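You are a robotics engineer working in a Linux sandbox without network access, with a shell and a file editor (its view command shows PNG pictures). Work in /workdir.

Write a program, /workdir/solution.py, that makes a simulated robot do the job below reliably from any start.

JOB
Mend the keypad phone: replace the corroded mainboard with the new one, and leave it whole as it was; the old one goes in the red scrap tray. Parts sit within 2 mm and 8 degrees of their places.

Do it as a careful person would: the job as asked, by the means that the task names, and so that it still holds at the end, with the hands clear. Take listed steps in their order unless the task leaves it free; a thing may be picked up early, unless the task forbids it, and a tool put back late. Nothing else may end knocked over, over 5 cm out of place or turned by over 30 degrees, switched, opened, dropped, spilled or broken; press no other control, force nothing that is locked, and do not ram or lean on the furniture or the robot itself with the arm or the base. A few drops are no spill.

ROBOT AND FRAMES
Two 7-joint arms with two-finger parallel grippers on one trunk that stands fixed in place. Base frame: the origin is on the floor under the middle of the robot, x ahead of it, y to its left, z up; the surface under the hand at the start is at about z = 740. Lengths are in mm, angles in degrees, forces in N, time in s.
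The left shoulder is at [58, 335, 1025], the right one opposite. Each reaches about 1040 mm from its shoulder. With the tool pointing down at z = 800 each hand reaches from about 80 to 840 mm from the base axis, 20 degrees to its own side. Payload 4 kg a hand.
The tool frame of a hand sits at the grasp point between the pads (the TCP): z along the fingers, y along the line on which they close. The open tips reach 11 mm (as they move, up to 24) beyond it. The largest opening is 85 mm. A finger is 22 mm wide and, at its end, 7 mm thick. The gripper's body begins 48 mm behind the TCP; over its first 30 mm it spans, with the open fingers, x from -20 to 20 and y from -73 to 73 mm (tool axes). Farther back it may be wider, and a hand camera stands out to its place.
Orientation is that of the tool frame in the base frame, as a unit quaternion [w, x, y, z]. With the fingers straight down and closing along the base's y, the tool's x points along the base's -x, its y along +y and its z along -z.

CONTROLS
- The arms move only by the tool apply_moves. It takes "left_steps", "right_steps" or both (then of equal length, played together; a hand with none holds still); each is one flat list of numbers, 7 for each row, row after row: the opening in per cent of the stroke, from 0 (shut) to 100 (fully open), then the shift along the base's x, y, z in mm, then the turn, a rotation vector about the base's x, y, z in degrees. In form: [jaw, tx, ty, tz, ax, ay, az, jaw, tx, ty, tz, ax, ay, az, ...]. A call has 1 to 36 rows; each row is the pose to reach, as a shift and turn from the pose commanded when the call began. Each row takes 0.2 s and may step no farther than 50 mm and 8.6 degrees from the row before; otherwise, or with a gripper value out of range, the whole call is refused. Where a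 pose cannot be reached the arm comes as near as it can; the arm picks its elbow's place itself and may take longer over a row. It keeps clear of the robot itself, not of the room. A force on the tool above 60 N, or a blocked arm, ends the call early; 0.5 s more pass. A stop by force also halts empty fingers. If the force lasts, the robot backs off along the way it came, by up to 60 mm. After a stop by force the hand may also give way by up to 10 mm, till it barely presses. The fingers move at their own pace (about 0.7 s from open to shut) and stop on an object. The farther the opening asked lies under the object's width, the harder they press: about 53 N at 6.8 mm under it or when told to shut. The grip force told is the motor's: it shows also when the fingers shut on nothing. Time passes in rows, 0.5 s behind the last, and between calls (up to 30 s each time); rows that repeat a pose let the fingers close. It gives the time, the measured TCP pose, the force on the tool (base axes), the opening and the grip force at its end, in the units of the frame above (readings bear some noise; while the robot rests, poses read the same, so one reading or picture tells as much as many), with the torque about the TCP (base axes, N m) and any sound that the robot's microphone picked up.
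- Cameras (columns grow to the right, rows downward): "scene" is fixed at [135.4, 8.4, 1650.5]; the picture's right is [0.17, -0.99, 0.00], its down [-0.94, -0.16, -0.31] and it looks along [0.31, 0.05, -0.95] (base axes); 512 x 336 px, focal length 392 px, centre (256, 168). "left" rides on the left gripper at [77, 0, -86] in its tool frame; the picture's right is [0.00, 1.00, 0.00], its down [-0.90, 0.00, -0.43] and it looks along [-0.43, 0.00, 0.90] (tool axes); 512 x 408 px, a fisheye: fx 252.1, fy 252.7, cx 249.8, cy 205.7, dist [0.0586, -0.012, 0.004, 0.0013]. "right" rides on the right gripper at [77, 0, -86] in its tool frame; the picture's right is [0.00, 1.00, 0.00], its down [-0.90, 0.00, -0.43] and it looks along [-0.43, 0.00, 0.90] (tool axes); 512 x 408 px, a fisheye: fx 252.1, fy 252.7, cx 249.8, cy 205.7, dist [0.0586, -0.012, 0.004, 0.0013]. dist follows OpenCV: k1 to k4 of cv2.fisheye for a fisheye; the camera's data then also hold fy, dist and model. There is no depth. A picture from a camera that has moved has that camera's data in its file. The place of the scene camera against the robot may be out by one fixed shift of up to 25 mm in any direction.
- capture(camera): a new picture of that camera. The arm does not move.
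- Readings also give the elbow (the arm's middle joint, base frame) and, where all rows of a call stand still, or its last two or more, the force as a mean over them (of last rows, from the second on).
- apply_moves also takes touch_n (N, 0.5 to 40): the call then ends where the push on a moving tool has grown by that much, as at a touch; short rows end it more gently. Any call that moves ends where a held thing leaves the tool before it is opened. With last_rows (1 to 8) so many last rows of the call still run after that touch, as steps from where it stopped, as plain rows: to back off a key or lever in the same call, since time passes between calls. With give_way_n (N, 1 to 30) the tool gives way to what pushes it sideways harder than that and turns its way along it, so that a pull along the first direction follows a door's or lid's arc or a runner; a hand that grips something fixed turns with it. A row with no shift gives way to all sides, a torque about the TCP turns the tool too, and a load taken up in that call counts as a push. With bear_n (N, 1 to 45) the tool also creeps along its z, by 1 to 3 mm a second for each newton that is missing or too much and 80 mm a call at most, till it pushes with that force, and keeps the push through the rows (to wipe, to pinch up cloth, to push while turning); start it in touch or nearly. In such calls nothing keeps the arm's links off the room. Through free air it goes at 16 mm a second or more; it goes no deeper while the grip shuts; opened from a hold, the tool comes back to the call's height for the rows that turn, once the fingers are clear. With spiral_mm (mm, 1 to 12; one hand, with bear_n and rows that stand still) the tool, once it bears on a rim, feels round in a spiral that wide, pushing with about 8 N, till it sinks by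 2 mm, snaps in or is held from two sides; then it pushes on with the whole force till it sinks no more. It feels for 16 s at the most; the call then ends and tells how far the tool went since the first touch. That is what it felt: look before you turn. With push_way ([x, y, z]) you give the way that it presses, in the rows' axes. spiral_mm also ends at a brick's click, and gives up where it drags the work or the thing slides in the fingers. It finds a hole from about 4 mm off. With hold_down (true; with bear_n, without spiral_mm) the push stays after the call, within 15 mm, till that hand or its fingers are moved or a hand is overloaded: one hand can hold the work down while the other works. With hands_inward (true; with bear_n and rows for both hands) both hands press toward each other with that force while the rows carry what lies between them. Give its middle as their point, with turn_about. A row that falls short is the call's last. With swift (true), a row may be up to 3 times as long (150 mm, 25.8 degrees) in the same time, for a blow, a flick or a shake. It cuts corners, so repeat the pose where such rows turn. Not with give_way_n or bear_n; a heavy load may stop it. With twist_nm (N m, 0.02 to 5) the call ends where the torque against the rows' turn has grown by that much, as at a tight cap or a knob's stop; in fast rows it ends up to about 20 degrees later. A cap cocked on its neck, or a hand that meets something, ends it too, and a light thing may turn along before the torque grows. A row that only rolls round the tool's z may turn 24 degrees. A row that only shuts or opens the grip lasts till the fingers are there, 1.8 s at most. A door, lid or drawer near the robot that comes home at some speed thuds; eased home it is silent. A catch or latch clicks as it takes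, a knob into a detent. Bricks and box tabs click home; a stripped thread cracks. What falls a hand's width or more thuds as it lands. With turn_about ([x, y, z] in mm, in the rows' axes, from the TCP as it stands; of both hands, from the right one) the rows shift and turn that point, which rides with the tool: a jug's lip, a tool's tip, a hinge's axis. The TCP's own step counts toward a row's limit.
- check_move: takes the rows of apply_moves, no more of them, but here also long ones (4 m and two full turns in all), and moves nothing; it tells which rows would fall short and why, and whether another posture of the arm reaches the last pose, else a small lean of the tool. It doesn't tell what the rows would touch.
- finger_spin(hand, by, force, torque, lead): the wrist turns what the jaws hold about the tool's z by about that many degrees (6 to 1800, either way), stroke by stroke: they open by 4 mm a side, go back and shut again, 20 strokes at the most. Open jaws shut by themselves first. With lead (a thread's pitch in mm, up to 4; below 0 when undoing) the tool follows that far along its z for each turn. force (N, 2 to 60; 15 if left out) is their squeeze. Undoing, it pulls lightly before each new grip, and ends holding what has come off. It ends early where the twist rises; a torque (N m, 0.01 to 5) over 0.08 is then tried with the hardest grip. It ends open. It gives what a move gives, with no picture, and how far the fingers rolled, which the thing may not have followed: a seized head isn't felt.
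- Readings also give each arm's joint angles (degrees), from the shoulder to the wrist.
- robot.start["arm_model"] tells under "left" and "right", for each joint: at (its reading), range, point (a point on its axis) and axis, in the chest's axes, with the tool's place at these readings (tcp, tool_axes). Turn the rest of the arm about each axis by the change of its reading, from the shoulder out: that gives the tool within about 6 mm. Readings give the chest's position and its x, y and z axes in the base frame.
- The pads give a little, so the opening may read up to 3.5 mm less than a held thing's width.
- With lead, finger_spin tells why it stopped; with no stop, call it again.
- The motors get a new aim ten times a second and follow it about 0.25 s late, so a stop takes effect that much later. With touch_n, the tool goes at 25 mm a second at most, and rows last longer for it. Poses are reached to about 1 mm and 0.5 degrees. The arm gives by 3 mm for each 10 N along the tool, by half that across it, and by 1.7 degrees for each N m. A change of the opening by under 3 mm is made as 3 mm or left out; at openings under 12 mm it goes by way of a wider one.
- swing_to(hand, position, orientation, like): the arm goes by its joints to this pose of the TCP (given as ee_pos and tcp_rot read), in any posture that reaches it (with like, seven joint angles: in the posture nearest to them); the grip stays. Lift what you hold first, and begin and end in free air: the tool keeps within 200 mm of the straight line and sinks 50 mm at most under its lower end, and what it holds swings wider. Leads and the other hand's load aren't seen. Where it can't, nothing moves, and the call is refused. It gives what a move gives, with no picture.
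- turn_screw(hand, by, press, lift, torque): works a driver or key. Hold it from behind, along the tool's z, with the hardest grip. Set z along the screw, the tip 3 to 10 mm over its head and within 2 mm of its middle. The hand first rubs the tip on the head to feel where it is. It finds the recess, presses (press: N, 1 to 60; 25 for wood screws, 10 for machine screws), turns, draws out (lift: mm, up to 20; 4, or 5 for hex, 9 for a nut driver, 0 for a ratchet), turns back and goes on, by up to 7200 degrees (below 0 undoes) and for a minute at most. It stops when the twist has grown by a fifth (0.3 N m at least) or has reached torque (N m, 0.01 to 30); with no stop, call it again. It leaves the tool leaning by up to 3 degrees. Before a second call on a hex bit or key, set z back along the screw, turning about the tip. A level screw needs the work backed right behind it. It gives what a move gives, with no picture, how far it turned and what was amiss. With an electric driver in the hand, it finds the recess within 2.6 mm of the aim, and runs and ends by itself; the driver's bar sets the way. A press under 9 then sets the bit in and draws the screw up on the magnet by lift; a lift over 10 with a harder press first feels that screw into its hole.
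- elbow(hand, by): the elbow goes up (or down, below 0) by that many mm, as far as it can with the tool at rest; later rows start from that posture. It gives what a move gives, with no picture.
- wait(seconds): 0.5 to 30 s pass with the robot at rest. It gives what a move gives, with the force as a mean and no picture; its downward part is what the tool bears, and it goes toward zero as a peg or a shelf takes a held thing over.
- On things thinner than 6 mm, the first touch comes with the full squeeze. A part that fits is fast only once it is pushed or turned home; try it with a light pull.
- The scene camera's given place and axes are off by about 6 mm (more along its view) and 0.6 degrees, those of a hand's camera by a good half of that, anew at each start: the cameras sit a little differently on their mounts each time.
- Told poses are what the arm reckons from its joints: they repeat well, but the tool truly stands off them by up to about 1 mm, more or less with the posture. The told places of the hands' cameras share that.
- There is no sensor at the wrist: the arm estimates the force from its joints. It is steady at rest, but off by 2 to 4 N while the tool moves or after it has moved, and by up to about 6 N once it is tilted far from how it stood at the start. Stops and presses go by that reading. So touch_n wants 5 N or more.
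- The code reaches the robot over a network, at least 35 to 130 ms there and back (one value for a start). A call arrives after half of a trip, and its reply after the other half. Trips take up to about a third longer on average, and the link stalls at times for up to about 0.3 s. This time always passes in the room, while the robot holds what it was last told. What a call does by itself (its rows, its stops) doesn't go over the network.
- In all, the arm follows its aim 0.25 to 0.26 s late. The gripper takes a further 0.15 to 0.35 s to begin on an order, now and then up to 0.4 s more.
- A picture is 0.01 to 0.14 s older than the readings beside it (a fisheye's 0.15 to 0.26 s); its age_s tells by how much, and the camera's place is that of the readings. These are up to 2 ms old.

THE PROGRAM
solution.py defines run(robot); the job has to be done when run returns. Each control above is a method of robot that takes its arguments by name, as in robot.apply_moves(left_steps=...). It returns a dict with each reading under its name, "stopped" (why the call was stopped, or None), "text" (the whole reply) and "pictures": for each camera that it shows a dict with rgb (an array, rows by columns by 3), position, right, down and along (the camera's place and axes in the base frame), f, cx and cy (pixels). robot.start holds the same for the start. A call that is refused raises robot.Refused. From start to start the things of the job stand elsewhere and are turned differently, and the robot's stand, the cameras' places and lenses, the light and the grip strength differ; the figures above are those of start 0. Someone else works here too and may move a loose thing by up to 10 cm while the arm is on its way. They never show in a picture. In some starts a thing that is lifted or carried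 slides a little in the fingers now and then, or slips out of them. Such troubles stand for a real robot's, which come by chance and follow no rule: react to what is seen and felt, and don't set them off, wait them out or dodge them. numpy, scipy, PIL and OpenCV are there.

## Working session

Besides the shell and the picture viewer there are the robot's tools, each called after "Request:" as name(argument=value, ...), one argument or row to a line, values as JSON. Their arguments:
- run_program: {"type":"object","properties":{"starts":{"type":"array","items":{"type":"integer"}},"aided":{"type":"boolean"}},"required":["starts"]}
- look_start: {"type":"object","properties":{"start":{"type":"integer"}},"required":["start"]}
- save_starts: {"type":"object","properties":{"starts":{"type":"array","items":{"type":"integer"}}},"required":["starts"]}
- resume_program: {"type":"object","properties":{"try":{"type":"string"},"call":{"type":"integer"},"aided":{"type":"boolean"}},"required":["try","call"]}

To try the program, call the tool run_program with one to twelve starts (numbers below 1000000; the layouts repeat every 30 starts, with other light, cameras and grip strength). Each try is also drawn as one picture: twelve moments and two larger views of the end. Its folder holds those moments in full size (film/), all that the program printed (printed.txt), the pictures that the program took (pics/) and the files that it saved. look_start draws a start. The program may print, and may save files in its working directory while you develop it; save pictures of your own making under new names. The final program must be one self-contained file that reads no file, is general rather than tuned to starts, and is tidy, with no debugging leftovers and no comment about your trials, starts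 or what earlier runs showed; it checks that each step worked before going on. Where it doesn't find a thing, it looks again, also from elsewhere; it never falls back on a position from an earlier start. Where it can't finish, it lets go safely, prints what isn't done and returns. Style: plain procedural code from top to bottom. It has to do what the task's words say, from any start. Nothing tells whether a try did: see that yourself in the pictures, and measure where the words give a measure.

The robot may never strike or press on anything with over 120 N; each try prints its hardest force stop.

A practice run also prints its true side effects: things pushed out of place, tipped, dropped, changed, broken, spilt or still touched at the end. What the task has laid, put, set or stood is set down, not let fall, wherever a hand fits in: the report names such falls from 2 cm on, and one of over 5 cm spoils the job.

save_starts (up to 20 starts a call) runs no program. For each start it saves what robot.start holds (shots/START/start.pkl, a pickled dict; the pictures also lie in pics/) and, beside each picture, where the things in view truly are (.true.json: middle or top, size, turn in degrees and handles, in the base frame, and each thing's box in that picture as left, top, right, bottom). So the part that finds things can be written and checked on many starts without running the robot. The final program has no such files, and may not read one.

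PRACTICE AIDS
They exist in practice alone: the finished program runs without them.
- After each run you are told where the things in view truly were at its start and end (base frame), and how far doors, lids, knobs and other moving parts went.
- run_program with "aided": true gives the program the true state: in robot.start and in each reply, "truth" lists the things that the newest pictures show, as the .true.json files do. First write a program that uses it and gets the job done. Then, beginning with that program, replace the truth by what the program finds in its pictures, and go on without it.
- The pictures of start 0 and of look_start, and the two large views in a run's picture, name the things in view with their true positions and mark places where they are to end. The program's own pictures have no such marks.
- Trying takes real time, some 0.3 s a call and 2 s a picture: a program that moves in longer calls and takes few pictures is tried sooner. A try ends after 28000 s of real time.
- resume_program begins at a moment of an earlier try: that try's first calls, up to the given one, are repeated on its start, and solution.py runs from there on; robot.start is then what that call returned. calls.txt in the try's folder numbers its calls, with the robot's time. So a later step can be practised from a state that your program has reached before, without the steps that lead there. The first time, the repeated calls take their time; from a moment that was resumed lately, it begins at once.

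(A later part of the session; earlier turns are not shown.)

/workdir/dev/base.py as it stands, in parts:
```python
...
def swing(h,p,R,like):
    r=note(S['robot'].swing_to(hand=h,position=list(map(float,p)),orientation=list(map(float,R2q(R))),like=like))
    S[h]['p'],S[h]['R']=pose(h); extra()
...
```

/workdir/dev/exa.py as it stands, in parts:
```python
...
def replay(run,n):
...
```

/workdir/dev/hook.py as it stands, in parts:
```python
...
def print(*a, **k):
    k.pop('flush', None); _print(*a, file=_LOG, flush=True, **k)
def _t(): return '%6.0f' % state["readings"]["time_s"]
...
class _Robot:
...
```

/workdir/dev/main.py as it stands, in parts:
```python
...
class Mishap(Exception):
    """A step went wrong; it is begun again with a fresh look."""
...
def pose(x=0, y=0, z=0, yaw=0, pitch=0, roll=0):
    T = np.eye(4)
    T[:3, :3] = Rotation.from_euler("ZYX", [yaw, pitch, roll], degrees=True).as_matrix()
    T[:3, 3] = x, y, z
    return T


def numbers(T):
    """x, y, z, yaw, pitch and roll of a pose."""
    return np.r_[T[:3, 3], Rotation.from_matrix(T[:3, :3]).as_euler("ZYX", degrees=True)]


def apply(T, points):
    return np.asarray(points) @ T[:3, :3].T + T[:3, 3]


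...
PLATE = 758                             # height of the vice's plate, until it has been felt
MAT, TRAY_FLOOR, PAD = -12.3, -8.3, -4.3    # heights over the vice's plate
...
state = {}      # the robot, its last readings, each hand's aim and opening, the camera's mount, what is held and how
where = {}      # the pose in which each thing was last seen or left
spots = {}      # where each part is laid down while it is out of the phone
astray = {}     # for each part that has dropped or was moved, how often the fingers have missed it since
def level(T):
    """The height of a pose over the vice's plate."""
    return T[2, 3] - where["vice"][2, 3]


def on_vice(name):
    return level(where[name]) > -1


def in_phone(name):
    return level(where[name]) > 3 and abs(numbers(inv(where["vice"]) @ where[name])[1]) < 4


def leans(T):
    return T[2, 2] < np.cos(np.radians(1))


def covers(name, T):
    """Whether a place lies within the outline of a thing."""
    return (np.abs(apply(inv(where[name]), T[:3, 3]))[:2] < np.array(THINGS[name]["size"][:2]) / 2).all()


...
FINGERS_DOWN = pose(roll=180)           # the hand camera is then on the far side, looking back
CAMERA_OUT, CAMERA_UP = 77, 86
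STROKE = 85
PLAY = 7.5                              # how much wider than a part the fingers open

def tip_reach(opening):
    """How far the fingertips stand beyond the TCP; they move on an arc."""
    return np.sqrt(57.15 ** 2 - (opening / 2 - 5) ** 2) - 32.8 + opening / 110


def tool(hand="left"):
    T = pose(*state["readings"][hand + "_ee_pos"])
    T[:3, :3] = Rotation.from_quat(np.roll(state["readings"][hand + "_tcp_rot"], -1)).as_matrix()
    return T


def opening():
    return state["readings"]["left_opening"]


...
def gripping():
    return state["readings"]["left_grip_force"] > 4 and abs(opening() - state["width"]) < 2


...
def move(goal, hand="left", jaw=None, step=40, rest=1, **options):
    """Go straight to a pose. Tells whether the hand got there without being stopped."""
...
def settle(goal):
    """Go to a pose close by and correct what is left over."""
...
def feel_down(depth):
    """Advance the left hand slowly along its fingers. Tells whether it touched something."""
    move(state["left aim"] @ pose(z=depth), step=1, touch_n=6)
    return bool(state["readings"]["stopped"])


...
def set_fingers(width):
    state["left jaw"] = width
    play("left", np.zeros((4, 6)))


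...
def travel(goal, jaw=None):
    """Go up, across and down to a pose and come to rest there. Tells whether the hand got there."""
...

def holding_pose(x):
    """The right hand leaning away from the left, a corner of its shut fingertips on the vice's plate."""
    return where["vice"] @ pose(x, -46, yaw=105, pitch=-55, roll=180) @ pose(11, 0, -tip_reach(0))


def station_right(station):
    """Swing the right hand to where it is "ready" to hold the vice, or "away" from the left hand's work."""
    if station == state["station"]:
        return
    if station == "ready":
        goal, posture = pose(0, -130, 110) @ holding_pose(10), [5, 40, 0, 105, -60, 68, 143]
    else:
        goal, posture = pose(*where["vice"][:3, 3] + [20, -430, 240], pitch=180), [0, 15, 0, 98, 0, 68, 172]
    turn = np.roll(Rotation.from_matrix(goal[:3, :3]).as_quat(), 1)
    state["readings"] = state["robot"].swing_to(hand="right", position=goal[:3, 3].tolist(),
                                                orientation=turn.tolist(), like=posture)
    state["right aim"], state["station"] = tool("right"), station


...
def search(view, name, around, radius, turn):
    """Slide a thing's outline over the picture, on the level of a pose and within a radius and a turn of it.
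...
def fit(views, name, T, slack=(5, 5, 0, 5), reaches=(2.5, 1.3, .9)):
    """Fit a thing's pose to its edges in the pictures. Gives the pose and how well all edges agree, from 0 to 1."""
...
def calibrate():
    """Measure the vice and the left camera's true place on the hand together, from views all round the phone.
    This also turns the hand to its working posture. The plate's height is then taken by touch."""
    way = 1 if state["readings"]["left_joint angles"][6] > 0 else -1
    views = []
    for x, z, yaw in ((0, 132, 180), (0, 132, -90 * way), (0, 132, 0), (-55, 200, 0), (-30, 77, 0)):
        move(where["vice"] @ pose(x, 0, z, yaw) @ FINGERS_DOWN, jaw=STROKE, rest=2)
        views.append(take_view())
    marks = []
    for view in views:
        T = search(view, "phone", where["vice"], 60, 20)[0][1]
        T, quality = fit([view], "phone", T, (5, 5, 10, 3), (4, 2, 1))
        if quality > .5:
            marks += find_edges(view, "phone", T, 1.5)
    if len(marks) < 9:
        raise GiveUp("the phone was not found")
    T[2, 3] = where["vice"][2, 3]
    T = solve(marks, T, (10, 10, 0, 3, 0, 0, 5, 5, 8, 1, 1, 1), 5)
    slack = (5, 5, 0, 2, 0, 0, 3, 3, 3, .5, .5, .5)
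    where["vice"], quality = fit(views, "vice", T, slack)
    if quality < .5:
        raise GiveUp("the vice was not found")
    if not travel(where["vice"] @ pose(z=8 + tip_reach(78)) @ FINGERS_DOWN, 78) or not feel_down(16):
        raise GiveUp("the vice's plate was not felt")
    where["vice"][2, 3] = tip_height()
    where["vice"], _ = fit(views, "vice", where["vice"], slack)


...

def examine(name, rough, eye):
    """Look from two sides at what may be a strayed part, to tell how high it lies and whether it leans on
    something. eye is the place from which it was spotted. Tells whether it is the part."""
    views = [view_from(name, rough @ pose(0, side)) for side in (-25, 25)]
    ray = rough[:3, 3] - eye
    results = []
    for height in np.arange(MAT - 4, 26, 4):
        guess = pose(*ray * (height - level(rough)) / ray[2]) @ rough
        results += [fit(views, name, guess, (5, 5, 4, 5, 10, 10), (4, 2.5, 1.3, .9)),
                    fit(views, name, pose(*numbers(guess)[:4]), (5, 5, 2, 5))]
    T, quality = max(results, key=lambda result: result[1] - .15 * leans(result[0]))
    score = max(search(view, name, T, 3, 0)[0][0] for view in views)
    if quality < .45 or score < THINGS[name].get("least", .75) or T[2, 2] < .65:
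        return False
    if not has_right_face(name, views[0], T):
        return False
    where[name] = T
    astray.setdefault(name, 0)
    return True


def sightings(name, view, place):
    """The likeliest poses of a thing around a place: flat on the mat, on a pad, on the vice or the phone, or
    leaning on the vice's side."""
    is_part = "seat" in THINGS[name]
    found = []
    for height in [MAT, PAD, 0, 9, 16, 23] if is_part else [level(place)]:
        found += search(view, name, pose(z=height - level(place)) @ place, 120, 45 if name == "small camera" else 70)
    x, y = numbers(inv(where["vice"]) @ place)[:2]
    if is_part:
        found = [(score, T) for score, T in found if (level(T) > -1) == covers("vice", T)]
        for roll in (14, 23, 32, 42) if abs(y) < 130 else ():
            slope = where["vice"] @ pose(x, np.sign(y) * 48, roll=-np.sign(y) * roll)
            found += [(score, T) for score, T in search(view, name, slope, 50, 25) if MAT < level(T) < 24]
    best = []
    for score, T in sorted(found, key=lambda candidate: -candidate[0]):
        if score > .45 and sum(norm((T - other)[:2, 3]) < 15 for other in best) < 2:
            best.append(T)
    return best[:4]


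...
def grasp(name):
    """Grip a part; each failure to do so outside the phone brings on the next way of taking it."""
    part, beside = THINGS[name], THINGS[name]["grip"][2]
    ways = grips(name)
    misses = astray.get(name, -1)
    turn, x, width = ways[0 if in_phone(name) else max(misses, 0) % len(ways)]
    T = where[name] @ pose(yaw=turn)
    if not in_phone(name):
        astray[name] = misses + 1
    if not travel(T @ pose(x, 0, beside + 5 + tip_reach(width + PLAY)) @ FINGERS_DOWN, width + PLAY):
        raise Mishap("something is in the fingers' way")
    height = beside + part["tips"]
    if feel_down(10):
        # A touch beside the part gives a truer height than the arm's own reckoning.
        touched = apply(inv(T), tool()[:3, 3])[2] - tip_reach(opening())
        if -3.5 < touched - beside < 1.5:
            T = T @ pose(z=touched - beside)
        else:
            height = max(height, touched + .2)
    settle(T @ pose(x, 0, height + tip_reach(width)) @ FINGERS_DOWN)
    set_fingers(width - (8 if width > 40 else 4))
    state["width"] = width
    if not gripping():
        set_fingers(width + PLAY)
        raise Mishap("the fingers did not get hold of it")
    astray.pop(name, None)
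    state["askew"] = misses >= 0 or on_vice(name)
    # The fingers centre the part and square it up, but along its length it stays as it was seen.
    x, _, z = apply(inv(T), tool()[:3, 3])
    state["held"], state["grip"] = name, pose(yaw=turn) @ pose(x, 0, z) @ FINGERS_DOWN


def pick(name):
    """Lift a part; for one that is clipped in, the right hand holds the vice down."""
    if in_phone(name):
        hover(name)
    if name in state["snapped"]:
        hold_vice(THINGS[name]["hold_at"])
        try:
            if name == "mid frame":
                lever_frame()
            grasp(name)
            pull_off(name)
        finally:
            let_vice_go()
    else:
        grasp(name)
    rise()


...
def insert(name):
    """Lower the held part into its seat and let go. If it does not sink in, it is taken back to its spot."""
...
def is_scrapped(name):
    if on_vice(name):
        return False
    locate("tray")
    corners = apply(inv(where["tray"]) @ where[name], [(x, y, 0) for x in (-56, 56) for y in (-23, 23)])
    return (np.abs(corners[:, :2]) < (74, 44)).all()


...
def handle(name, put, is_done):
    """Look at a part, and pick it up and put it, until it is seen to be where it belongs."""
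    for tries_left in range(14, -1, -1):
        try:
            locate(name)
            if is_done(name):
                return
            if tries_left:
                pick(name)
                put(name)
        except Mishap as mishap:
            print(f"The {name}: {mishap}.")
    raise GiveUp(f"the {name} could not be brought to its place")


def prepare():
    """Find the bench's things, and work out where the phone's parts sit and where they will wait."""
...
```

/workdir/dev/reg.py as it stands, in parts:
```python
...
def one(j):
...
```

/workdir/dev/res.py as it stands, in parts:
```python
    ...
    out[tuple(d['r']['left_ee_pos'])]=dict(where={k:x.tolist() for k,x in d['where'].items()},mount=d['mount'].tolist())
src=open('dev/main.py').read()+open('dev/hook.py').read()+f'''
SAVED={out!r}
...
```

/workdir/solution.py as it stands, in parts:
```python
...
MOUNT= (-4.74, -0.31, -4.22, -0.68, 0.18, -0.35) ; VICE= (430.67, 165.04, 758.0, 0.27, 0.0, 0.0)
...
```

```bash
cd /workdir; cp dev/main.py dev/main_v4.py; cat dev/exa.py; ls runs/*/e*.pkl | wc -l; python - <<'EOF'
s=open('dev/main.py').read()
def rep(a,b):
    global s
    assert s.count(a)==1,(s.count(a),a)
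    s=s.replace(a,b)
rep('''def holding_pose(x):''','''def swing(hand, goal, posture):
    turn = np.roll(Rotation.from_matrix(goal[:3, :3]).as_quat(), 1)
    state["readings"] = state["robot"].swing_to(hand=hand, position=goal[:3, 3].tolist(),
                                                orientation=turn.tolist(), like=posture)
    state[hand + " aim"] = tool(hand)


def raise_elbow(yaw):
    """High over the mat, give the left arm the posture in which its joints are far from their ends."""
    goal = pose(430, 230, PLATE + 300, yaw) @ FINGERS_DOWN
    move(pose(z=goal[2, 3] - tool()[2, 3]) @ state["left aim"])
    swing("left", goal, [15, 10, 0, 90, 0, 80, yaw - 15])


def holding_pose(x):''')
rep('''    if station == "ready":
        goal, posture = pose(0, -130, 110) @ holding_pose(10), [5, 40, 0, 105, -60, 68, 143]
    else:
        goal, posture = pose(*where["vice"][:3, 3] + [20, -430, 240], pitch=180), [0, 15, 0, 98, 0, 68, 172]
    turn = np.roll(Rotation.from_matrix(goal[:3, :3]).as_quat(), 1)
    state["readings"] = state["robot"].swing_to(hand="right", position=goal[:3, 3].tolist(),
                                                orientation=turn.tolist(), like=posture)
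    state["right aim"], state["station"] = tool("right"), station
''','''    if station == "ready":
        swing("right", pose(0, -130, 110) @ holding_pose(10), [5, 40, 0, 105, -60, 68, 143])
    else:
        swing("right", pose(*where["vice"][:3, 3] + [20, -430, 240], pitch=180), [0, 15, 0, 98, 0, 68, 172])
    state["station"] = station
''')
rep('''    This also turns the hand to its working posture. The plate's height is then taken by touch."""
    way = 1 if state["readings"]["left_joint angles"][6] > 0 else -1
    views = []
    for x, z, yaw in ((0, 132, 180), (0, 132, -90 * way), (0, 132, 0), (-55, 200, 0), (-30, 77, 0)):
''','''    The plate's height is then taken by touch."""
    raise_elbow(180)
    views = []
    for x, z, yaw in ((0, 132, 180), (0, 132, -90), (0, 132, 0), (-55, 200, 0), (-30, 77, 0)):
''')
rep('''            print(f"The {name}: {mishap}.")
''','''            print(f"The {name}: {mishap}.")
            if abs(state["readings"]["left_joint angles"][0]) > 120:
                raise_elbow(0)
''')
rep('''    for height in np.arange(MAT - 4, 26, 4):
        guess = pose(*ray * (height - level(rough)) / ray[2]) @ rough
        results += [fit(views, name, guess, (5, 5, 4, 5, 10, 10), (4, 2.5, 1.3, .9)),
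                    fit(views, name, pose(*numbers(guess)[:4]), (5, 5, 2, 5))]
    T, quality = max(results, key=lambda result: result[1] - .15 * leans(result[0]))
''','''    for height in (MAT, TRAY_FLOOR, PAD, 0, 4, 8, 12, 16, 20, 24):
        guess = pose(*ray * (height - level(rough)) / ray[2]) @ rough
        results += [(*fit(views, name, guess, (5, 5, 4, 5, 10, 10), (4, 2.5, 1.3, .9)), .15),
                    (*fit(views, name, pose(*numbers(guess)[:4]), (5, 5, 2 * (height > 0), 5)), 0)]
    # A leaning pose has more freedom, so it has to fit clearly better than a flat one.
    T, quality, _ = max(results, key=lambda result: result[1] - result[2])
''')
rep('''def leans(T):
    return T[2, 2] < np.cos(np.radians(1))


''','')
old=s[s.index('    if not in_phone(name):\n        astray[name] = misses + 1'):s.index('def pick(name)')]
rep(old,'''    if not in_phone(name):
        astray[name] = misses + 1
    # Close to the shoulder the elbow cannot fold enough, unless the hand leans away from it.
    lean = 13 if norm(T[:2, 3] - SHOULDER) < 260 else 0

    def tips_at(height, gap):
        corner = FINGER / 2 * np.sin(np.radians(lean))
        return T @ pose(x, 0, height + corner, pitch=lean) @ pose(z=tip_reach(gap)) @ FINGERS_DOWN

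    if not travel(tips_at(beside + 5, width + PLAY), width + PLAY):
        raise Mishap("the fingers did not get down to it")
    height = beside + part["tips"]
    if feel_down(10):
        # A touch beside the part gives a truer height than the arm's own reckoning.
        touched = (tool() - tips_at(0, opening()))[:3, 3] @ T[:3, 2]
        if -3.5 < touched - beside < 1.5:
            T = T @ pose(z=touched - beside)
        else:
            height = max(height, touched + .2)
    settle(tips_at(height, width))
    set_fingers(width - (8 if width > 40 else 4))
    state["width"] = width
    if not gripping():
        set_fingers(width + PLAY)
        raise Mishap("the fingers did not get hold of it")
    astray.pop(name, None)
    state["askew"] = misses >= 0 or lean or on_vice(name)
    # The fingers centre the part and square it up, but along its length it stays as it was seen.
    x, _, z = apply(inv(T), tool()[:3, 3])
    state["held"], state["grip"] = name, pose(yaw=turn) @ pose(x, 0, z, pitch=lean) @ FINGERS_DOWN


''')
rep('''STROKE = 85
''','''SHOULDER = (58, 335)
STROKE, FINGER = 85, 22                 # the widest opening, and a finger's width
''')
rep('''    """Look at a part, and pick''','''    """Look at a part, and pick''')
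rep("    corners = apply(inv(where[\"tray\"])","    corners = apply(inv(where[\"tray\"])")
open('dev/main.py','w').write(s)
EOF
grep -n "leans(" dev/*.py | grep -v main_v | head
```

```text
import sys,time,re; sys.path.insert(0,'dev')
from off import *
import reg
def replay(run,n):
    name,rough,eye=pickle.load(open(f'{run}/e{n:03d}.pkl','rb'))
    vs=[ld(f'{run}/v{k:03d}.pkl') for k in (n-1,n)]; where.clear(); where.update(vs[0]['d']['where']); t=reg.tr(vs[0],name)
    state['astray']={}; it=iter(vs); main.view_from=lambda *a:next(it); S={'q':[]}
    def se(*a): o=search(*a); S['s']=max(S.get('s',0),o[0][0]); S['T']=a[2]; return o
    def fi(*a): o=fit(*a); S['q'].append(o[1]); return o
    main.search,main.fit=se,fi
    ok=examine(name,rough,eye); T=S['T']
    return '%s %d %s %s s%.2f q%.2f/%.2f l%.1f %s'%(run[9:],n,name,ok,S['s'],max(S['q'][::2]),max(S['q'][1::2]),level(T),numbers(T)[3:].round())+(' e%s z%.1f t%d'%((apply(T,(0,0,THINGS[name]['size'][2]/2))[:2]-t['centre'][:2]).round(1),T[2,3]-t['foot_top_z'][0],t['tilt']) if t else '')
if __name__=='__main__':
    for a in sys.argv[1:]:
        r,ns=a.split(':')
        for n in ns.split(','): print(replay('runs/'+r,int(n)))
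330
```

```bash
cd /workdir; cat > dev/exall.py <<'EOF'
import sys; sys.argv=sys.argv[:1]; sys.path.insert(0,'dev')
import glob
from exa import replay
from multiprocessing import Pool
def one(f):
    try: return replay(f.rsplit('/',1)[0],int(f[-7:-4]))
    except Exception as e: return f+' ERR '+repr(e)[:60]
if __name__=='__main__':
    for l in Pool(8).map(one,sorted(glob.glob('runs/04[12]_*/e*.pkl'))): print(l)
EOF
nproc; ls runs/04[12]_*/e*.pkl | wc -l; time OMP_NUM_THREADS=1 python dev/exall.py > /tmp/new.txt; cp dev/main.py /tmp/main_new.py; cp dev/main_v4.py dev/main.py; OMP_NUM_THREADS=1 python dev/exall.py > /tmp/old.txt; cp /tmp/main_new.py dev/main.py; grep -c True /tmp/old.txt /tmp/new.txt; diff /tmp/old.txt /tmp/new.txt | grep -E '^[<>].*True' | cut -c1-130 | sort -k2,3 -s | head -70
```

```text
2
326
Still running in the background as job /tmp/bash_jobs.1000/26492fe0a9b8 (pid 9997).
```

```bash
wc -l /tmp/new.txt /tmp/old.txt; cat /tmp/bash_jobs.1000/26492fe0a9b8/stderr
```

```text
  326 /tmp/new.txt
    0 /tmp/old.txt
  326 total

real	14m36.653s
user	28m27.989s
sys	0m0.814s
```

```bash
cd /workdir; cmp dev/main.py /tmp/main_new.py && echo restored; grep -c True /tmp/old.txt /tmp/new.txt; grep -c ERR /tmp/new.txt; python - <<'EOF'
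import re
O=open('/tmp/old.txt').read().splitlines(); N=open('/tmp/new.txt').read().splitlines()
def z(l):
    m=re.search(r' z([-\d.]+) t(\d+)',l); return float(m[1]) if m else None
for o,n in zip(O,N):
    if ('True' in o)!=('True' in n) or ('True' in n and z(n) is not None and abs(z(n)-z(o))>.6): print(o[:120]); print(n[:120]); print()
EOF
```

```text
restored
/tmp/old.txt:144
/tmp/new.txt:138
0
start23 31 battery True s0.99 q1.00/1.00 l-0.8 [-1. -0. -0.] e[-0.9 -0.9] z-1.1 t0
start23 31 battery True s0.99 q1.00/1.00 l0.0 [-1.  0.  0.] e[-0.7 -0.9] z-0.3 t0

start23 34 battery True s0.99 q1.00/1.00 l-0.7 [-1. -1.  0.] e[-0.8 -0.8] z-1.0 t0
start23 34 battery True s0.99 q1.00/1.00 l0.0 [-1.  0.  0.] e[-0.6 -0.9] z-0.3 t0

start23 42 ringer True s0.68 q0.70/0.70 l-0.6 [-15.   0.   0.] e[-0.3 -1.4] z-0.9 t0
start23 42 ringer True s0.69 q0.70/0.70 l-4.3 [-15.   0.   0.] e[-2.1 -2.2] z-4.6 t0

start23 44 ringer True s0.82 q0.70/0.70 l-0.7 [-15.   0.   0.] e[-0.2 -1.4] z-1.1 t0
start23 44 ringer True s0.83 q0.70/0.70 l-4.3 [-15.   0.   0.] e[-1.9 -2.6] z-4.6 t0

start23 60 ringer True s0.81 q0.82/0.82 l-0.7 [-15.   0.   0.] e[-0.3 -1.2] z-1.0 t0
start23 60 ringer True s0.80 q0.82/0.82 l0.0 [-15.   0.   0.] e[ 0.  -1.2] z-0.3 t0

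start23 68 ringer True s0.84 q0.76/0.76 l-1.1 [-15.   0.   0.] e[-0.3 -1.2] z-1.4 t0
start23 68 ringer True s0.82 q0.76/0.82 l0.0 [-16.   0.   0.] e[ 0.3 -1.2] z-0.3 t0

start24 47 ringer True s0.72 q0.63/0.59 l-13.9 [-5.  0.  1.] e[ 0.2 -1.3] z-2.4 t0
start24 47 ringer True s0.70 q0.63/0.59 l-4.3 [-2.  0.  0.] e[ 5.2 -3.9] z7.2 t0

start24 61 ringer True s0.73 q0.59/0.59 l-13.3 [-4. -1. -0.] e[ 0.4 -1.5] z-1.8 t0
start24 61 ringer True s0.72 q0.59/0.61 l-8.3 [-4.  0.  0.] e[ 2.8 -2.5] z3.2 t0

start24 70 ringer True s0.72 q0.68/0.64 l-13.1 [-4.  0.  0.] e[ 0.5 -1.5] z-1.6 t0
start24 70 ringer True s0.71 q0.68/0.59 l-12.3 [-5.  0.  0.] e[ 0.9 -1.5] z-0.8 t0

start24 77 ringer True s0.70 q0.59/0.59 l-13.1 [-5.  0.  0.] e[ 0.6 -1.5] z-1.6 t0
start24 77 ringer True s0.70 q0.59/0.59 l-12.3 [-5.  0.  0.] e[ 1.  -1.3] z-0.8 t0

start24 86 ringer True s0.74 q0.68/0.68 l-13.9 [-4.  0.  0.] e[ 0.2 -1.6] z-2.4 t0
start24 86 ringer True s0.71 q0.68/0.64 l-12.3 [-4.  0.  0.] e[ 1.  -1.5] z-0.8 t0

start24 91 ringer True s0.69 q0.59/0.59 l-14.0 [-4.  0.  0.] e[ 0.  -1.4] z-2.5 t0
start24 91 ringer True s0.71 q0.59/0.59 l-12.3 [-4.  0.  0.] e[ 0.8 -1.4] z-0.8 t0

start24 98 ringer True s0.69 q0.54/0.54 l-13.7 [-5.  0.  0.] e[ 0.8 -1.6] z-2.2 t0
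start24 98 ringer True s0.70 q0.54/0.54 l-12.3 [-5.  0.  0.] e[ 1.5 -1.1] z-0.8 t0

start24 128 ringer True s0.67 q0.54/0.54 l-13.7 [-5.  0.  0.] e[ 0.9 -1.6] z-2.2 t0
start24 128 ringer True s0.66 q0.54/0.54 l-12.3 [-6.  0.  0.] e[ 1.6 -1.6] z-0.8 t0

start24 131 ringer True s0.68 q0.54/0.25 l-13.9 [-4. -1. -3.] e[ 0.6 -2.4] z-2.4 t0
start24 131 ringer False s0.59 q0.45/0.25 l-15.8 [  5.   3. -27.] e[-0.5 -4. ] z-4.3 t0

start24 133 ringer True s0.68 q0.54/0.54 l-12.8 [-5.  0. -1.] e[ 1.4 -2. ] z-1.3 t0
start24 133 ringer True s0.63 q0.52/0.21 l-14.6 [  2.   1. -21.] e[ 0.5 -3.4] z-3.1 t0

start24 149 ringer True s0.77 q0.68/0.68 l-14.1 [-5.  0.  0.] e[ 0.4 -1.8] z-2.6 t0
start24 149 ringer True s0.75 q0.68/0.63 l-12.3 [-6.  0.  0.] e[ 1.3 -1.7] z-0.8 t0

start24 161 ringer True s0.81 q0.70/0.66 l-11.8 [-5.  0.  0.] e[ 1.7 -1.5] z-0.3 t0
start24 161 ringer True s0.78 q0.70/0.61 l-8.3 [-5.  0.  0.] e[ 3.4 -2.3] z3.2 t0

start24 168 ringer True s0.63 q0.46/0.26 l-13.0 [  4.   3. -22.] e[ 1.2 -1.8] z-1.5 t0
start24 168 ringer False s0.28 q0.36/0.26 l-8.3 [-7.  0.  0.] e[ 2.3 -9.3] z3.2 t0

start24 179 ringer True s0.70 q0.59/0.59 l-13.5 [-6. -1.  0.] e[ 0.9 -1.5] z-2.0 t0
start24 179 ringer True s0.68 q0.59/0.59 l-12.3 [-5.  0.  0.] e[ 1.5 -1.4] z-0.8 t0

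start24 186 ringer True s0.85 q0.67/0.65 l-5.1 [-6.  0.  0.] e[ 5.  -3.4] z6.4 t0
start24 186 ringer True s0.76 q0.67/0.64 l-4.3 [-6.  0.  0.] e[ 5.3 -3.5] z7.2 t0

start24 222 ringer False s0.68 q0.58/0.44 l-17.4 [-5.  0.  0.] e[-1.2 -4.6] z-5.9 t0
start24 222 ringer True s0.67 q0.54/0.35 l-11.8 [-5. -1. -1.] e[ 1.8 -1.4] z-0.3 t0

start24 240 ringer True s0.63 q0.60/0.56 l-2.2 [-10.   0.   0.] e[ 6.2 -4.2] z9.3 t0
start24 240 ringer True s0.61 q0.60/0.57 l-4.3 [-4.  0.  0.] e[ 5.3 -3.9] z7.2 t0

start24 249 ringer True s0.68 q0.54/0.35 l-11.4 [-5. -2.  0.] e[ 2.2 -1.2] z0.1 t0
start24 249 ringer True s0.68 q0.54/0.46 l-12.3 [-6.  0.  0.] e[ 1.6 -3.1] z-0.8 t0

start28 70 ringer True s0.71 q0.64/0.64 l-11.2 [-5.  0.  0.] e[ 0.1 -0.6] z0.0 t0
start28 70 ringer True s0.71 q0.64/0.64 l-12.3 [-5.  0.  0.] e[-0.4 -0.6] z-1.1 t0

start28 80 ringer True s0.65 q0.50/0.19 l-13.3 [  2.   2. -19.] e[-0.5 -1.5] z-2.1 t0
start28 80 ringer False s0.58 q0.43/0.25 l-13.6 [  8.   6. -38.] e[-1.  -3.1] z-2.4 t0

start28 87 ringer True s0.72 q0.68/0.68 l-10.9 [-5.  0.  0.] e[ 0.4 -0.5] z0.3 t0
start28 87 ringer True s0.72 q0.68/0.68 l-12.3 [-4.  0.  0.] e[-0.2 -0.5] z-1.1 t0

start28 89 ringer True s0.70 q0.54/0.54 l-11.6 [-5. -1. -0.] e[ 0.1 -0.5] z-0.4 t0
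start28 89 ringer True s0.70 q0.54/0.54 l-12.3 [-5.  0.  0.] e[-0.3 -0.5] z-1.1 t0

start28 105 ringer True s0.68 q0.54/0.54 l-14.2 [-5.  0.  0.] e[-0.9 -2. ] z-3.0 t0
start28 105 ringer False s0.66 q0.42/0.18 l-13.8 [  2.   2. -22.] e[-0.8 -1.8] z-2.6 t0

start28 117 ringer False s0.77 q0.54/0.42 l-12.5 [-5.  0.  0.] e[-0.3 -3.3] z-1.3 t0
start28 117 ringer True s0.72 q0.54/0.37 l-11.0 [-4. -1. -2.] e[ 0.5 -1.1] z0.2 t0

start28 120 ringer True s0.66 q0.54/0.45 l-18.8 [-2.  0.  0.] e[-3.2 -5.5] z-7.6 t0
start28 120 ringer True s0.62 q0.54/0.27 l-12.0 [  2.   2. -19.] e[ 0.  -1.3] z-0.8 t0

start28 137 ringer True s0.74 q0.59/0.46 l-11.9 [-5.  0.  0.] e[-0.3 -3.2] z-0.7 t0
start28 137 ringer True s0.70 q0.59/0.49 l-8.3 [-4.  0.  0.] e[ 1.4 -3. ] z2.9 t0

start28 140 ringer True s0.66 q0.59/0.57 l-19.0 [-5.  0.  0.] e[-3.1 -2.1] z-7.8 t0
start28 140 ringer True s0.79 q0.59/0.50 l-1.3 [-4.  0.  0.] e[ 4.9 -4.1] z9.9 t0

start28 167 ringer True s0.74 q0.68/0.68 l-11.7 [-5.  0.  0.] e[ 0.2 -0.9] z-0.5 t0
start28 167 ringer True s0.73 q0.68/0.68 l-12.3 [-5.  0.  0.] e[-0.  -0.8] z-1.1 t0

start28 170 ringer True s0.78 q0.59/0.41 l-12.1 [-5.  1. -1.] e[-0.2 -0.9] z-0.9 t0
start28 170 ringer False s0.76 q0.59/0.44 l-4.3 [-7.  0.  0.] e[ 3.1 -3.1] z6.9 t0

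start28 173 ringer True s0.67 q0.54/0.28 l-12.6 [-5.  0. -1.] e[-0.1 -1. ] z-1.4 t0
start28 173 ringer False s0.36 q0.46/0.31 l-8.3 [-3.  0.  0.] e[ 1.2 -5.6] z2.9 t0

start28 178 ringer True s0.74 q0.59/0.24 l-12.4 [-4.  0. -1.] e[-0.1 -0.8] z-1.2 t0
start28 178 ringer True s0.63 q0.53/0.27 l-14.7 [  3.   2. -20.] e[-1.2 -2.2] z-3.5 t0

start28 180 ringer True s0.67 q0.54/0.32 l-11.5 [-5.  1. -1.] e[ 0.3 -0.3] z-0.3 t0
start28 180 ringer True s0.65 q0.49/0.14 l-13.7 [  4.   4. -27.] e[-0.8 -2.2] z-2.5 t0

start28 202 ringer True s0.76 q0.68/0.68 l-13.3 [-5.  0.  0.] e[-0.6 -0.2] z-2.1 t0
start28 202 ringer True s0.76 q0.68/0.68 l-12.3 [-5.  0.  0.] e[-0.2 -0.2] z-1.1 t0

start28 205 ringer True s0.73 q0.59/0.50 l-3.0 [-7.  0.  0.] e[ 3.9 -3.3] z8.2 t0
start28 205 ringer True s0.74 q0.59/0.46 l-4.3 [-7.  0.  0.] e[ 3.4 -2.8] z6.9 t0

start21 40 shield lid True s0.99 q1.00/1.00 l-1.2 [-7.  0.  0.] e[-0.5 -0.9] z-1.5 t0
start21 40 shield lid True s0.99 q1.00/1.00 l0.0 [-7.  0.  0.] e[-0.4 -0.8] z-0.3 t0

start21 43 shield lid True s0.99 q1.00/1.00 l-2.0 [-7.  0.  0.] e[-0.6 -0.9] z-2.3 t0
start21 43 shield lid True s0.99 q1.00/1.00 l-4.3 [-7.  0.  0.] e[-0.9 -0.6] z-4.6 t0

start21 52 small camera True s0.89 q1.00/1.00 l-1.5 [26.  0.  0.] e[ 0.  -0.6] z-1.8 t0
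start21 52 small camera True s0.86 q1.00/1.00 l0.0 [26.  0.  0.] e[ 0.2 -0.7] z-0.3 t0

start21 55 small camera True s0.89 q1.00/1.00 l-1.0 [25.  0. -1.] e[-0.1 -0.6] z-1.3 t0
start21 55 small camera True s0.87 q1.00/1.00 l0.0 [25.  0.  0.] e[ 0.  -0.6] z-0.3 t0

start21 58 small camera True s0.91 q1.00/1.00 l-1.1 [26. -0. -1.] e[ 0.1 -0.8] z-1.4 t0
start21 58 small camera True s0.90 q1.00/1.00 l0.0 [26.  0.  0.] e[ 0.2 -0.8] z-0.3 t0

start23 30 ringer True s0.70 q0.71/0.71 l-13.0 [5. 0. 0.] e[-0.6 -0.5] z-1.7 t0
start23 30 ringer True s0.71 q0.71/0.71 l-12.3 [5. 0. 0.] e[-0.3 -0.5] z-0.9 t0

start24 24 ringer True s0.89 q1.00/1.00 l-1.2 [1. 0. 0.] e[ 0.7 -0.8] z-1.8 t0
start24 24 ringer True s0.88 q1.00/1.00 l0.0 [1. 0. 0.] e[ 1.3 -0.9] z-0.6 t0

start24 69 small camera True s0.74 q0.80/0.94 l-11.1 [-1.  0.  0.] e[ 11.9 118.4] z2.3 t113
start24 69 small camera True s0.78 q0.80/0.88 l-12.3 [-0.  0.  0.] e[ 11.7 118.4] z1.1 t113

start24 76 small camera False s0.66 q0.65/0.62 l-10.6 [1. 0. 0.] e[ 12.2 114.8] z2.8 t113
start24 76 small camera True s0.84 q0.65/0.44 l-10.6 [1. 3. 5.] e[ 12.  118.4] z2.8 t113

start24 92 small camera True s0.71 q0.78/0.77 l-12.7 [-1.  0.  0.] e[ 11.7 118.2] z0.7 t113
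start24 92 small camera False s0.66 q0.78/0.77 l-12.3 [-1.  0.  0.] e[ 11.8 118.2] z1.1 t113

start24 104 small camera True s0.71 q0.73/0.71 l-11.8 [-2.  0.  0.] e[ 11.8 118.8] z1.6 t113
start24 104 small camera False s0.65 q0.73/0.66 l-12.3 [-1.  0.  0.] e[ 11.7 118.8] z1.1 t113

start24 107 small camera True s0.73 q0.67/0.74 l-10.8 [-0.  0.  0.] e[ 12.1 118.4] z2.6 t113
start24 107 small camera True s0.83 q0.67/0.74 l-12.3 [-2.  0.  0.] e[ 11.9 118.5] z1.1 t113

start24 137 small camera True s0.72 q0.70/0.80 l-11.5 [-1.  0.  0.] e[ 11.7 118.4] z1.9 t113
start24 137 small camera True s0.74 q0.70/0.94 l-12.3 [-0.  0.  0.] e[ 11.6 118.4] z1.1 t113

start24 160 small camera True s0.68 q0.69/0.48 l-17.2 [  1.  11. -11.] e[ 10.2 116.9] z-3.8 t113
start24 160 small camera True s0.70 q0.69/0.63 l-12.3 [-0.  0.  0.] e[ 11.4 118.6] z1.1 t113

start24 165 small camera True s0.77 q0.94/0.68 l-9.2 [ -1.  20. -17.] e[ 11.2 117.8] z4.2 t113
start24 165 small camera True s0.77 q0.94/0.80 l-12.3 [0. 0. 0.] e[ 11.7 118.2] z1.1 t113

start24 197 small camera True s0.71 q0.61/0.88 l-11.4 [2. 0. 0.] e[ 11.7 112.2] z2.0 t113
start24 197 small camera True s0.77 q0.61/0.91 l-12.3 [2. 0. 0.] e[ 11.6 112.2] z1.1 t113

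start24 202 small camera True s0.72 q0.62/0.77 l-10.5 [4. 0. 0.] e[ 11.8 112.1] z2.9 t113
start24 202 small camera True s0.71 q0.67/0.71 l-12.3 [1. 0. 0.] e[ 11.3 112.1] z1.1 t113

start24 205 small camera True s0.75 q0.75/0.52 l-11.2 [0. 9. 5.] e[ 11.3 112.3] z2.2 t113
start24 205 small camera False s0.68 q0.75/0.71 l-8.3 [5. 0. 0.] e[ 12.4 109.4] z5.1 t113

start24 222 small camera False s0.67 q0.84/0.82 l-12.9 [2. 0. 0.] e[ 11.6 104. ] z0.5 t113
start24 222 small camera True s0.70 q0.84/0.79 l-12.3 [2. 0. 0.] e[ 11.7 104.1] z1.1 t113

start24 229 small camera True s0.80 q0.88/0.70 l-15.8 [ -1.  21. -16.] e[ 10.3 110.4] z-2.4 t113
start24 229 small camera False s0.64 q0.69/0.82 l-12.3 [2. 0. 0.] e[ 11.7 111.9] z1.1 t113

start24 252 small camera True s0.73 q0.64/0.86 l-11.5 [2. 0. 0.] e[ 11.9 109.8] z1.9 t113
start24 252 small camera True s0.74 q0.64/0.80 l-12.3 [2. 0. 0.] e[ 11.8 109.8] z1.1 t113
```

```bash
cd /workdir; python - <<'EOF'
s=open('dev/main.py').read(); o=open('dev/main_v4.py').read()
f=lambda t:t[t.index('def examine('):t.index('def sightings(')]
s=s.replace(f(s),f(o))
s=s.replace('def covers(name, T):','def leans(T):\n    return T[2, 2] < np.cos(np.radians(1))\n\n\ndef covers(name, T):')
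open('dev/main.py','w').write(s)
EOF
cat > dev/x8.py <<'EOF'

def run(robot):
    rd = robot.wait(seconds=.5)
    state.update(robot=_Robot(robot), readings=rd, held=None, station="away", mount=pose(*MOUNT), snapped=set())
    for hand in ("left", "right"):
        state[hand + " aim"], state[hand + " jaw"] = tool(hand), rd[hand + "_opening"]
    where["vice"] = pose(*VICE); where["ringer"] = pose(*RINGER); astray["ringer"] = 0
    spots["ringer"] = where["vice"] @ pose(-32, 198, MAT)
    handle("ringer", park, is_parked)
    print(state["readings"]["left_joint angles"])
    raise_elbow(0)
    print(state["readings"]["left_joint angles"])
    _print(open('log.txt').read())
EOF
(cat dev/main.py dev/hook.py; echo 'MOUNT=(-0.08,-0.46,-4.23,0.07,0.36,0.04); VICE=(380,165,758,0); RINGER=(274.67,341.83,745.12,1.77)'; cat dev/x8.py) > solution.py; python -c "import solution"; rm -f log.txt
```

```text
(no output)
```

Request:
resume_program(
  try="043_start661",
  call=457,
  aided=true,
)

```text
start 661: the program ran to its end; ended at 731 s after 25 calls; force stops 0; side effects: none; picture: runs/049_start661/film.png
truly, at the start (base frame, mm): new mainboard middle [435.0, 50.0, 756.0], turned -90.0 degrees; front shell middle [380.0, 165.0, 763.0], turned -90.0 degrees; mid frame middle [380.0, 165.0, 769.0], turned -90.0 degrees; battery cover middle [355.0, 165.0, 777.0], turned -90.0 degrees; camera cover middle [417.0, 165.0, 777.0], turned -90.0 degrees; red scrap tray top [335.0, -70.0, 750.0], turned -90.0 degrees; keypad phone leaflet middle [700.0, 119.0, 873.0], turned -95.0 degrees; scrap tray middle [335.0, -70.0, 755.0], turned -90.0 degrees; phone vice middle [380.0, 165.0, 754.0], turned -90.0 degrees; grey work board middle [380.0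, 165.0, 747.0], turned -90.0 degrees
truly, at the end (base frame, mm): small camera middle [428.0, 171.0, 771.0], turned -89.0 degrees; slim battery middle [406.0, 371.0, 749.0], turned -90.0 degrees; ringer middle [344.0, 363.0, 749.0], turned -91.0 degrees; front shell middle [382.0, 170.0, 763.0], turned -89.0 degrees; mid frame middle [382.0, 170.0, 769.0], turned -89.0 degrees; battery cover middle [486.0, 381.0, 750.0], turned -90.0 degrees; camera cover middle [355.0, 451.0, 750.0], turned -90.0 degrees; corroded mainboard middle [334.0, -68.0, 752.0], turned -89.0 degrees; red scrap tray top [336.0, -59.0, 750.0], turned -90.0 degrees; phone vice middle [382.0, 170.0, 754.0], turned -89.0 degrees; grey work board middle [381.0, 167.0, 747.0], turned -90.0 degrees; scrap tray middle [336.0, -59.0, 755.0], turned -90.0 degrees; keypad phone leaflet middle [700.0, 119.0, 873.0], turned -95.0 degrees
Searching for the ringer.
   689 v003 examine ringer True s 0.89 qflat 1.00 lvl -13.0 [2.5 0.  0. ] err  -0.3   0.8 z -1.0 yaw  0.5 tilt 0
   709      picked ringer touch 2.4 grip [ 5.3  0.  28.7] tips 4.3 op 17.9 g 19.1 q 1.00
   717      release ringer lvl -12.5
   723 v004 look ringer        ok s 0.93 q 1.00 d [0.1 0.7 0.1] lvl -12.3 err   0.1   0.7 z -0.3 yaw  1.1 tilt 0
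[-55.8, 52.6, -77.0, 135.1, 68.8, 56.3, -68.5]
[15.8, 10.5, 1.1, 92.5, -0.3, 77.0, -14.7]
```

```bash
cd /workdir; cat > dev/x10.py <<'EOF'

_swing = swing
def swing(hand, goal, posture):
    a = state["readings"][hand + "_joint angles"]; _swing(hand, goal, posture)
    print(_t(), 'swing', hand, np.array(a), np.array(state["readings"][hand + "_joint angles"]))
def run(robot):
    state.update(robot=_Robot(robot), readings=robot.start, held=None, station=None, mount=np.eye(4))
    for hand in ("left", "right"):
        state[hand + " aim"], state[hand + " jaw"] = tool(hand), robot.start[hand + "_opening"]
    try: prepare()
    except Exception as e: print('EXC', repr(e))
    print(state["readings"]["left_joint angles"])
EOF
cat dev/main.py dev/hook.py dev/x10.py > solution.py; python -c "import solution"; rm -f log.txt
```

```text
(no output)
```

Request:
run_program(
  starts=[12,17,103,448,7809,25,2],
  aided=true,
)

```text
start 12: the program ran to its end; ended at 44 s after 26 calls; force stops 0; side effects: none; picture: runs/050_start12/film.png
truly, at the start (base frame, mm): new mainboard middle [435.0, 0.0, 756.0], turned -90.0 degrees; front shell middle [380.0, 115.0, 763.0], turned -90.0 degrees; mid frame middle [380.0, 115.0, 769.0], turned -90.0 degrees; battery cover middle [355.0, 115.0, 777.0], turned -90.0 degrees; camera cover middle [417.0, 115.0, 777.0], turned -90.0 degrees; red scrap tray top [335.0, -120.0, 750.0], turned -90.0 degrees; keypad phone leaflet middle [696.0, 161.0, 873.0], turned -87.0 degrees; phone vice middle [380.0, 115.0, 754.0], turned -90.0 degrees; grey work board middle [380.0, 115.0, 747.0], turned -90.0 degrees; scrap tray middle [335.0, -120.0, 755.0], turned -90.0 degrees
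truly, at the end (base frame, mm): new mainboard middle [435.0, 0.0, 756.0], turned -90.0 degrees; front shell middle [380.0, 115.0, 763.0], turned -90.0 degrees; mid frame middle [380.0, 115.0, 769.0], turned -90.0 degrees; battery cover middle [355.0, 115.0, 777.0], turned -90.0 degrees; camera cover middle [417.0, 115.0, 777.0], turned -90.0 degrees; red scrap tray top [335.0, -120.0, 750.0], turned -90.0 degrees; scrap tray middle [335.0, -120.0, 755.0], turned -90.0 degrees; phone vice middle [380.0, 115.0, 754.0], turned -90.0 degrees; grey work board middle [380.0, 115.0, 747.0], turned -90.0 degrees

start 17: the program ran to its end; ended at 43 s after 26 calls; force stops 0; side effects: none; picture: runs/050_start17/film.png
truly, at the start (base frame, mm): new mainboard middle [435.0, 0.0, 756.0], turned -90.0 degrees; front shell middle [380.0, 115.0, 763.0], turned -90.0 degrees; mid frame middle [380.0, 115.0, 769.0], turned -90.0 degrees; battery cover middle [355.0, 115.0, 777.0], turned -90.0 degrees; camera cover middle [417.0, 115.0, 777.0], turned -90.0 degrees; red scrap tray top [335.0, -120.0, 750.0], turned -90.0 degrees; keypad phone leaflet middle [673.0, 84.0, 873.0], turned -86.0 degrees; phone vice middle [380.0, 115.0, 754.0], turned -90.0 degrees; grey work board middle [380.0, 115.0, 747.0], turned -90.0 degrees; scrap tray middle [335.0, -120.0, 755.0], turned -90.0 degrees
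truly, at the end (base frame, mm): new mainboard middle [435.0, 0.0, 756.0], turned -90.0 degrees; front shell middle [380.0, 115.0, 763.0], turned -90.0 degrees; mid frame middle [380.0, 115.0, 769.0], turned -90.0 degrees; battery cover middle [355.0, 115.0, 777.0], turned -90.0 degrees; camera cover middle [417.0, 115.0, 777.0], turned -90.0 degrees; red scrap tray top [335.0, -120.0, 750.0], turned -90.0 degrees; scrap tray middle [335.0, -120.0, 755.0], turned -90.0 degrees; phone vice middle [380.0, 115.0, 754.0], turned -90.0 degrees; grey work board middle [380.0, 115.0, 747.0], turned -90.0 degrees; keypad phone leaflet middle [673.0, 84.0, 873.0], turned -86.0 degrees

start 103: the program ran to its end; ended at 42 s after 26 calls; force stops 0; side effects: none; picture: runs/050_start103/film.png
truly, at the start (base frame, mm): new mainboard middle [485.0, 50.0, 756.0], turned -90.0 degrees; front shell middle [430.0, 165.0, 763.0], turned -90.0 degrees; mid frame middle [430.0, 165.0, 769.0], turned -90.0 degrees; battery cover middle [405.0, 165.0, 777.0], turned -90.0 degrees; camera cover middle [467.0, 165.0, 777.0], turned -90.0 degrees; red scrap tray top [385.0, -70.0, 750.0], turned -90.0 degrees; scrap tray middle [385.0, -70.0, 755.0], turned -90.0 degrees; phone vice middle [430.0, 165.0, 754.0], turned -90.0 degrees; grey work board middle [430.0, 165.0, 747.0], turned -90.0 degrees; keypad phone leaflet middle [728.0, 176.0, 873.0], turned -96.0 degrees
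truly, at the end (base frame, mm): new mainboard middle [485.0, 50.0, 756.0], turned -90.0 degrees; front shell middle [430.0, 165.0, 763.0], turned -90.0 degrees; mid frame middle [430.0, 165.0, 769.0], turned -90.0 degrees; battery cover middle [405.0, 165.0, 777.0], turned -90.0 degrees; camera cover middle [467.0, 165.0, 777.0], turned -90.0 degrees; red scrap tray top [385.0, -70.0, 750.0], turned -90.0 degrees; scrap tray middle [385.0, -70.0, 755.0], turned -90.0 degrees; phone vice middle [430.0, 165.0, 754.0], turned -90.0 degrees; grey work board middle [430.0, 165.0, 747.0], turned -90.0 degrees; keypad phone leaflet middle [728.0, 176.0, 873.0], turned -96.0 degrees

start 448: the program ran to its end; ended at 54 s after 27 calls; force stops 0; side effects: none; picture: runs/050_start448/film.png
truly, at the start (base frame, mm): new mainboard middle [435.0, 0.0, 756.0], turned -90.0 degrees; front shell middle [380.0, 115.0, 763.0], turned -90.0 degrees; mid frame middle [380.0, 115.0, 769.0], turned -90.0 degrees; battery cover middle [355.0, 115.0, 777.0], turned -90.0 degrees; camera cover middle [417.0, 115.0, 777.0], turned -90.0 degrees; red scrap tray top [335.0, -120.0, 750.0], turned -90.0 degrees; keypad phone leaflet middle [682.0, 210.0, 873.0], turned -85.0 degrees; scrap tray middle [335.0, -120.0, 755.0], turned -90.0 degrees; phone vice middle [380.0, 115.0, 754.0], turned -90.0 degrees; grey work board middle [380.0, 115.0, 747.0], turned -90.0 degrees
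truly, at the end (base frame, mm): new mainboard middle [435.0, 0.0, 756.0], turned -90.0 degrees; front shell middle [380.0, 115.0, 763.0], turned -90.0 degrees; mid frame middle [380.0, 115.0, 769.0], turned -90.0 degrees; battery cover middle [355.0, 115.0, 777.0], turned -90.0 degrees; camera cover middle [417.0, 115.0, 777.0], turned -90.0 degrees; red scrap tray top [335.0, -120.0, 750.0], turned -90.0 degrees; scrap tray middle [335.0, -120.0, 755.0], turned -90.0 degrees; phone vice middle [380.0, 115.0, 754.0], turned -90.0 degrees; grey work board middle [380.0, 115.0, 747.0], turned -90.0 degrees

start 7809: the program ran to its end; ended at 42 s after 26 calls; force stops 0; side effects: none; picture: runs/050_start7809/film.png
truly, at the start (base frame, mm): new mainboard middle [435.0, -50.0, 756.0], turned -90.0 degrees; front shell middle [380.0, 65.0, 763.0], turned -90.0 degrees; mid frame middle [380.0, 65.0, 769.0], turned -90.0 degrees; battery cover middle [355.0, 65.0, 777.0], turned -90.0 degrees; camera cover middle [417.0, 65.0, 777.0], turned -90.0 degrees; red scrap tray top [335.0, -170.0, 750.0], turned -90.0 degrees; scrap tray middle [335.0, -170.0, 755.0], turned -90.0 degrees; keypad phone leaflet middle [684.0, 73.0, 873.0], turned -100.0 degrees; phone vice middle [380.0, 65.0, 754.0], turned -90.0 degrees; grey work board middle [380.0, 65.0, 747.0], turned -90.0 degrees
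truly, at the end (base frame, mm): new mainboard middle [435.0, -50.0, 756.0], turned -90.0 degrees; front shell middle [380.0, 65.0, 763.0], turned -90.0 degrees; mid frame middle [380.0, 65.0, 769.0], turned -90.0 degrees; battery cover middle [355.0, 65.0, 777.0], turned -90.0 degrees; camera cover middle [417.0, 65.0, 777.0], turned -90.0 degrees; red scrap tray top [335.0, -170.0, 750.0], turned -90.0 degrees; scrap tray middle [335.0, -170.0, 755.0], turned -90.0 degrees; phone vice middle [380.0, 65.0, 754.0], turned -90.0 degrees; grey work board middle [380.0, 65.0, 747.0], turned -90.0 degrees; keypad phone leaflet middle [684.0, 73.0, 873.0], turned -100.0 degrees

start 25: the program ran to its end; ended at 41 s after 26 calls; force stops 0; side effects: none; picture: runs/050_start25/film.png
truly, at the start (base frame, mm): new mainboard middle [535.0, 50.0, 756.0], turned -90.0 degrees; front shell middle [480.0, 165.0, 763.0], turned -90.0 degrees; mid frame middle [480.0, 165.0, 769.0], turned -90.0 degrees; battery cover middle [455.0, 165.0, 777.0], turned -90.0 degrees; camera cover middle [517.0, 165.0, 777.0], turned -90.0 degrees; red scrap tray top [435.0, -70.0, 750.0], turned -90.0 degrees; scrap tray middle [435.0, -70.0, 755.0], turned -90.0 degrees; phone vice middle [480.0, 165.0, 754.0], turned -90.0 degrees; grey work board middle [480.0, 165.0, 747.0], turned -90.0 degrees; keypad phone leaflet middle [761.0, 168.0, 873.0], turned -86.0 degrees
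truly, at the end (base frame, mm): new mainboard middle [535.0, 50.0, 756.0], turned -90.0 degrees; front shell middle [480.0, 165.0, 763.0], turned -90.0 degrees; mid frame middle [480.0, 165.0, 769.0], turned -90.0 degrees; battery cover middle [455.0, 165.0, 777.0], turned -90.0 degrees; camera cover middle [517.0, 165.0, 777.0], turned -90.0 degrees; red scrap tray top [435.0, -70.0, 750.0], turned -90.0 degrees; scrap tray middle [435.0, -70.0, 755.0], turned -90.0 degrees; phone vice middle [480.0, 165.0, 754.0], turned -90.0 degrees; grey work board middle [480.0, 165.0, 747.0], turned -90.0 degrees; keypad phone leaflet middle [761.0, 168.0, 873.0], turned -86.0 degrees

start 2: the program ran to its end; ended at 53 s after 27 calls; force stops 0; side effects: none; picture: runs/050_start2/film.png
truly, at the start (base frame, mm): new mainboard middle [485.0, 50.0, 756.0], turned -90.0 degrees; front shell middle [430.0, 165.0, 763.0], turned -90.0 degrees; mid frame middle [430.0, 165.0, 769.0], turned -90.0 degrees; battery cover middle [405.0, 165.0, 777.0], turned -90.0 degrees; camera cover middle [467.0, 165.0, 777.0], turned -90.0 degrees; red scrap tray top [385.0, -70.0, 750.0], turned -90.0 degrees; scrap tray middle [385.0, -70.0, 755.0], turned -90.0 degrees; phone vice middle [430.0, 165.0, 754.0], turned -90.0 degrees; grey work board middle [430.0, 165.0, 747.0], turned -90.0 degrees; keypad phone leaflet middle [725.0, 239.0, 873.0], turned -89.0 degrees
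truly, at the end (base frame, mm): new mainboard middle [485.0, 50.0, 756.0], turned -90.0 degrees; front shell middle [430.0, 165.0, 763.0], turned -90.0 degrees; mid frame middle [430.0, 165.0, 769.0], turned -90.0 degrees; battery cover middle [405.0, 165.0, 777.0], turned -90.0 degrees; camera cover middle [467.0, 165.0, 777.0], turned -90.0 degrees; red scrap tray top [385.0, -70.0, 750.0], turned -90.0 degrees; scrap tray middle [385.0, -70.0, 755.0], turned -90.0 degrees; phone vice middle [430.0, 165.0, 754.0], turned -90.0 degrees; grey work board middle [430.0, 165.0, 747.0], turned -90.0 degrees
```

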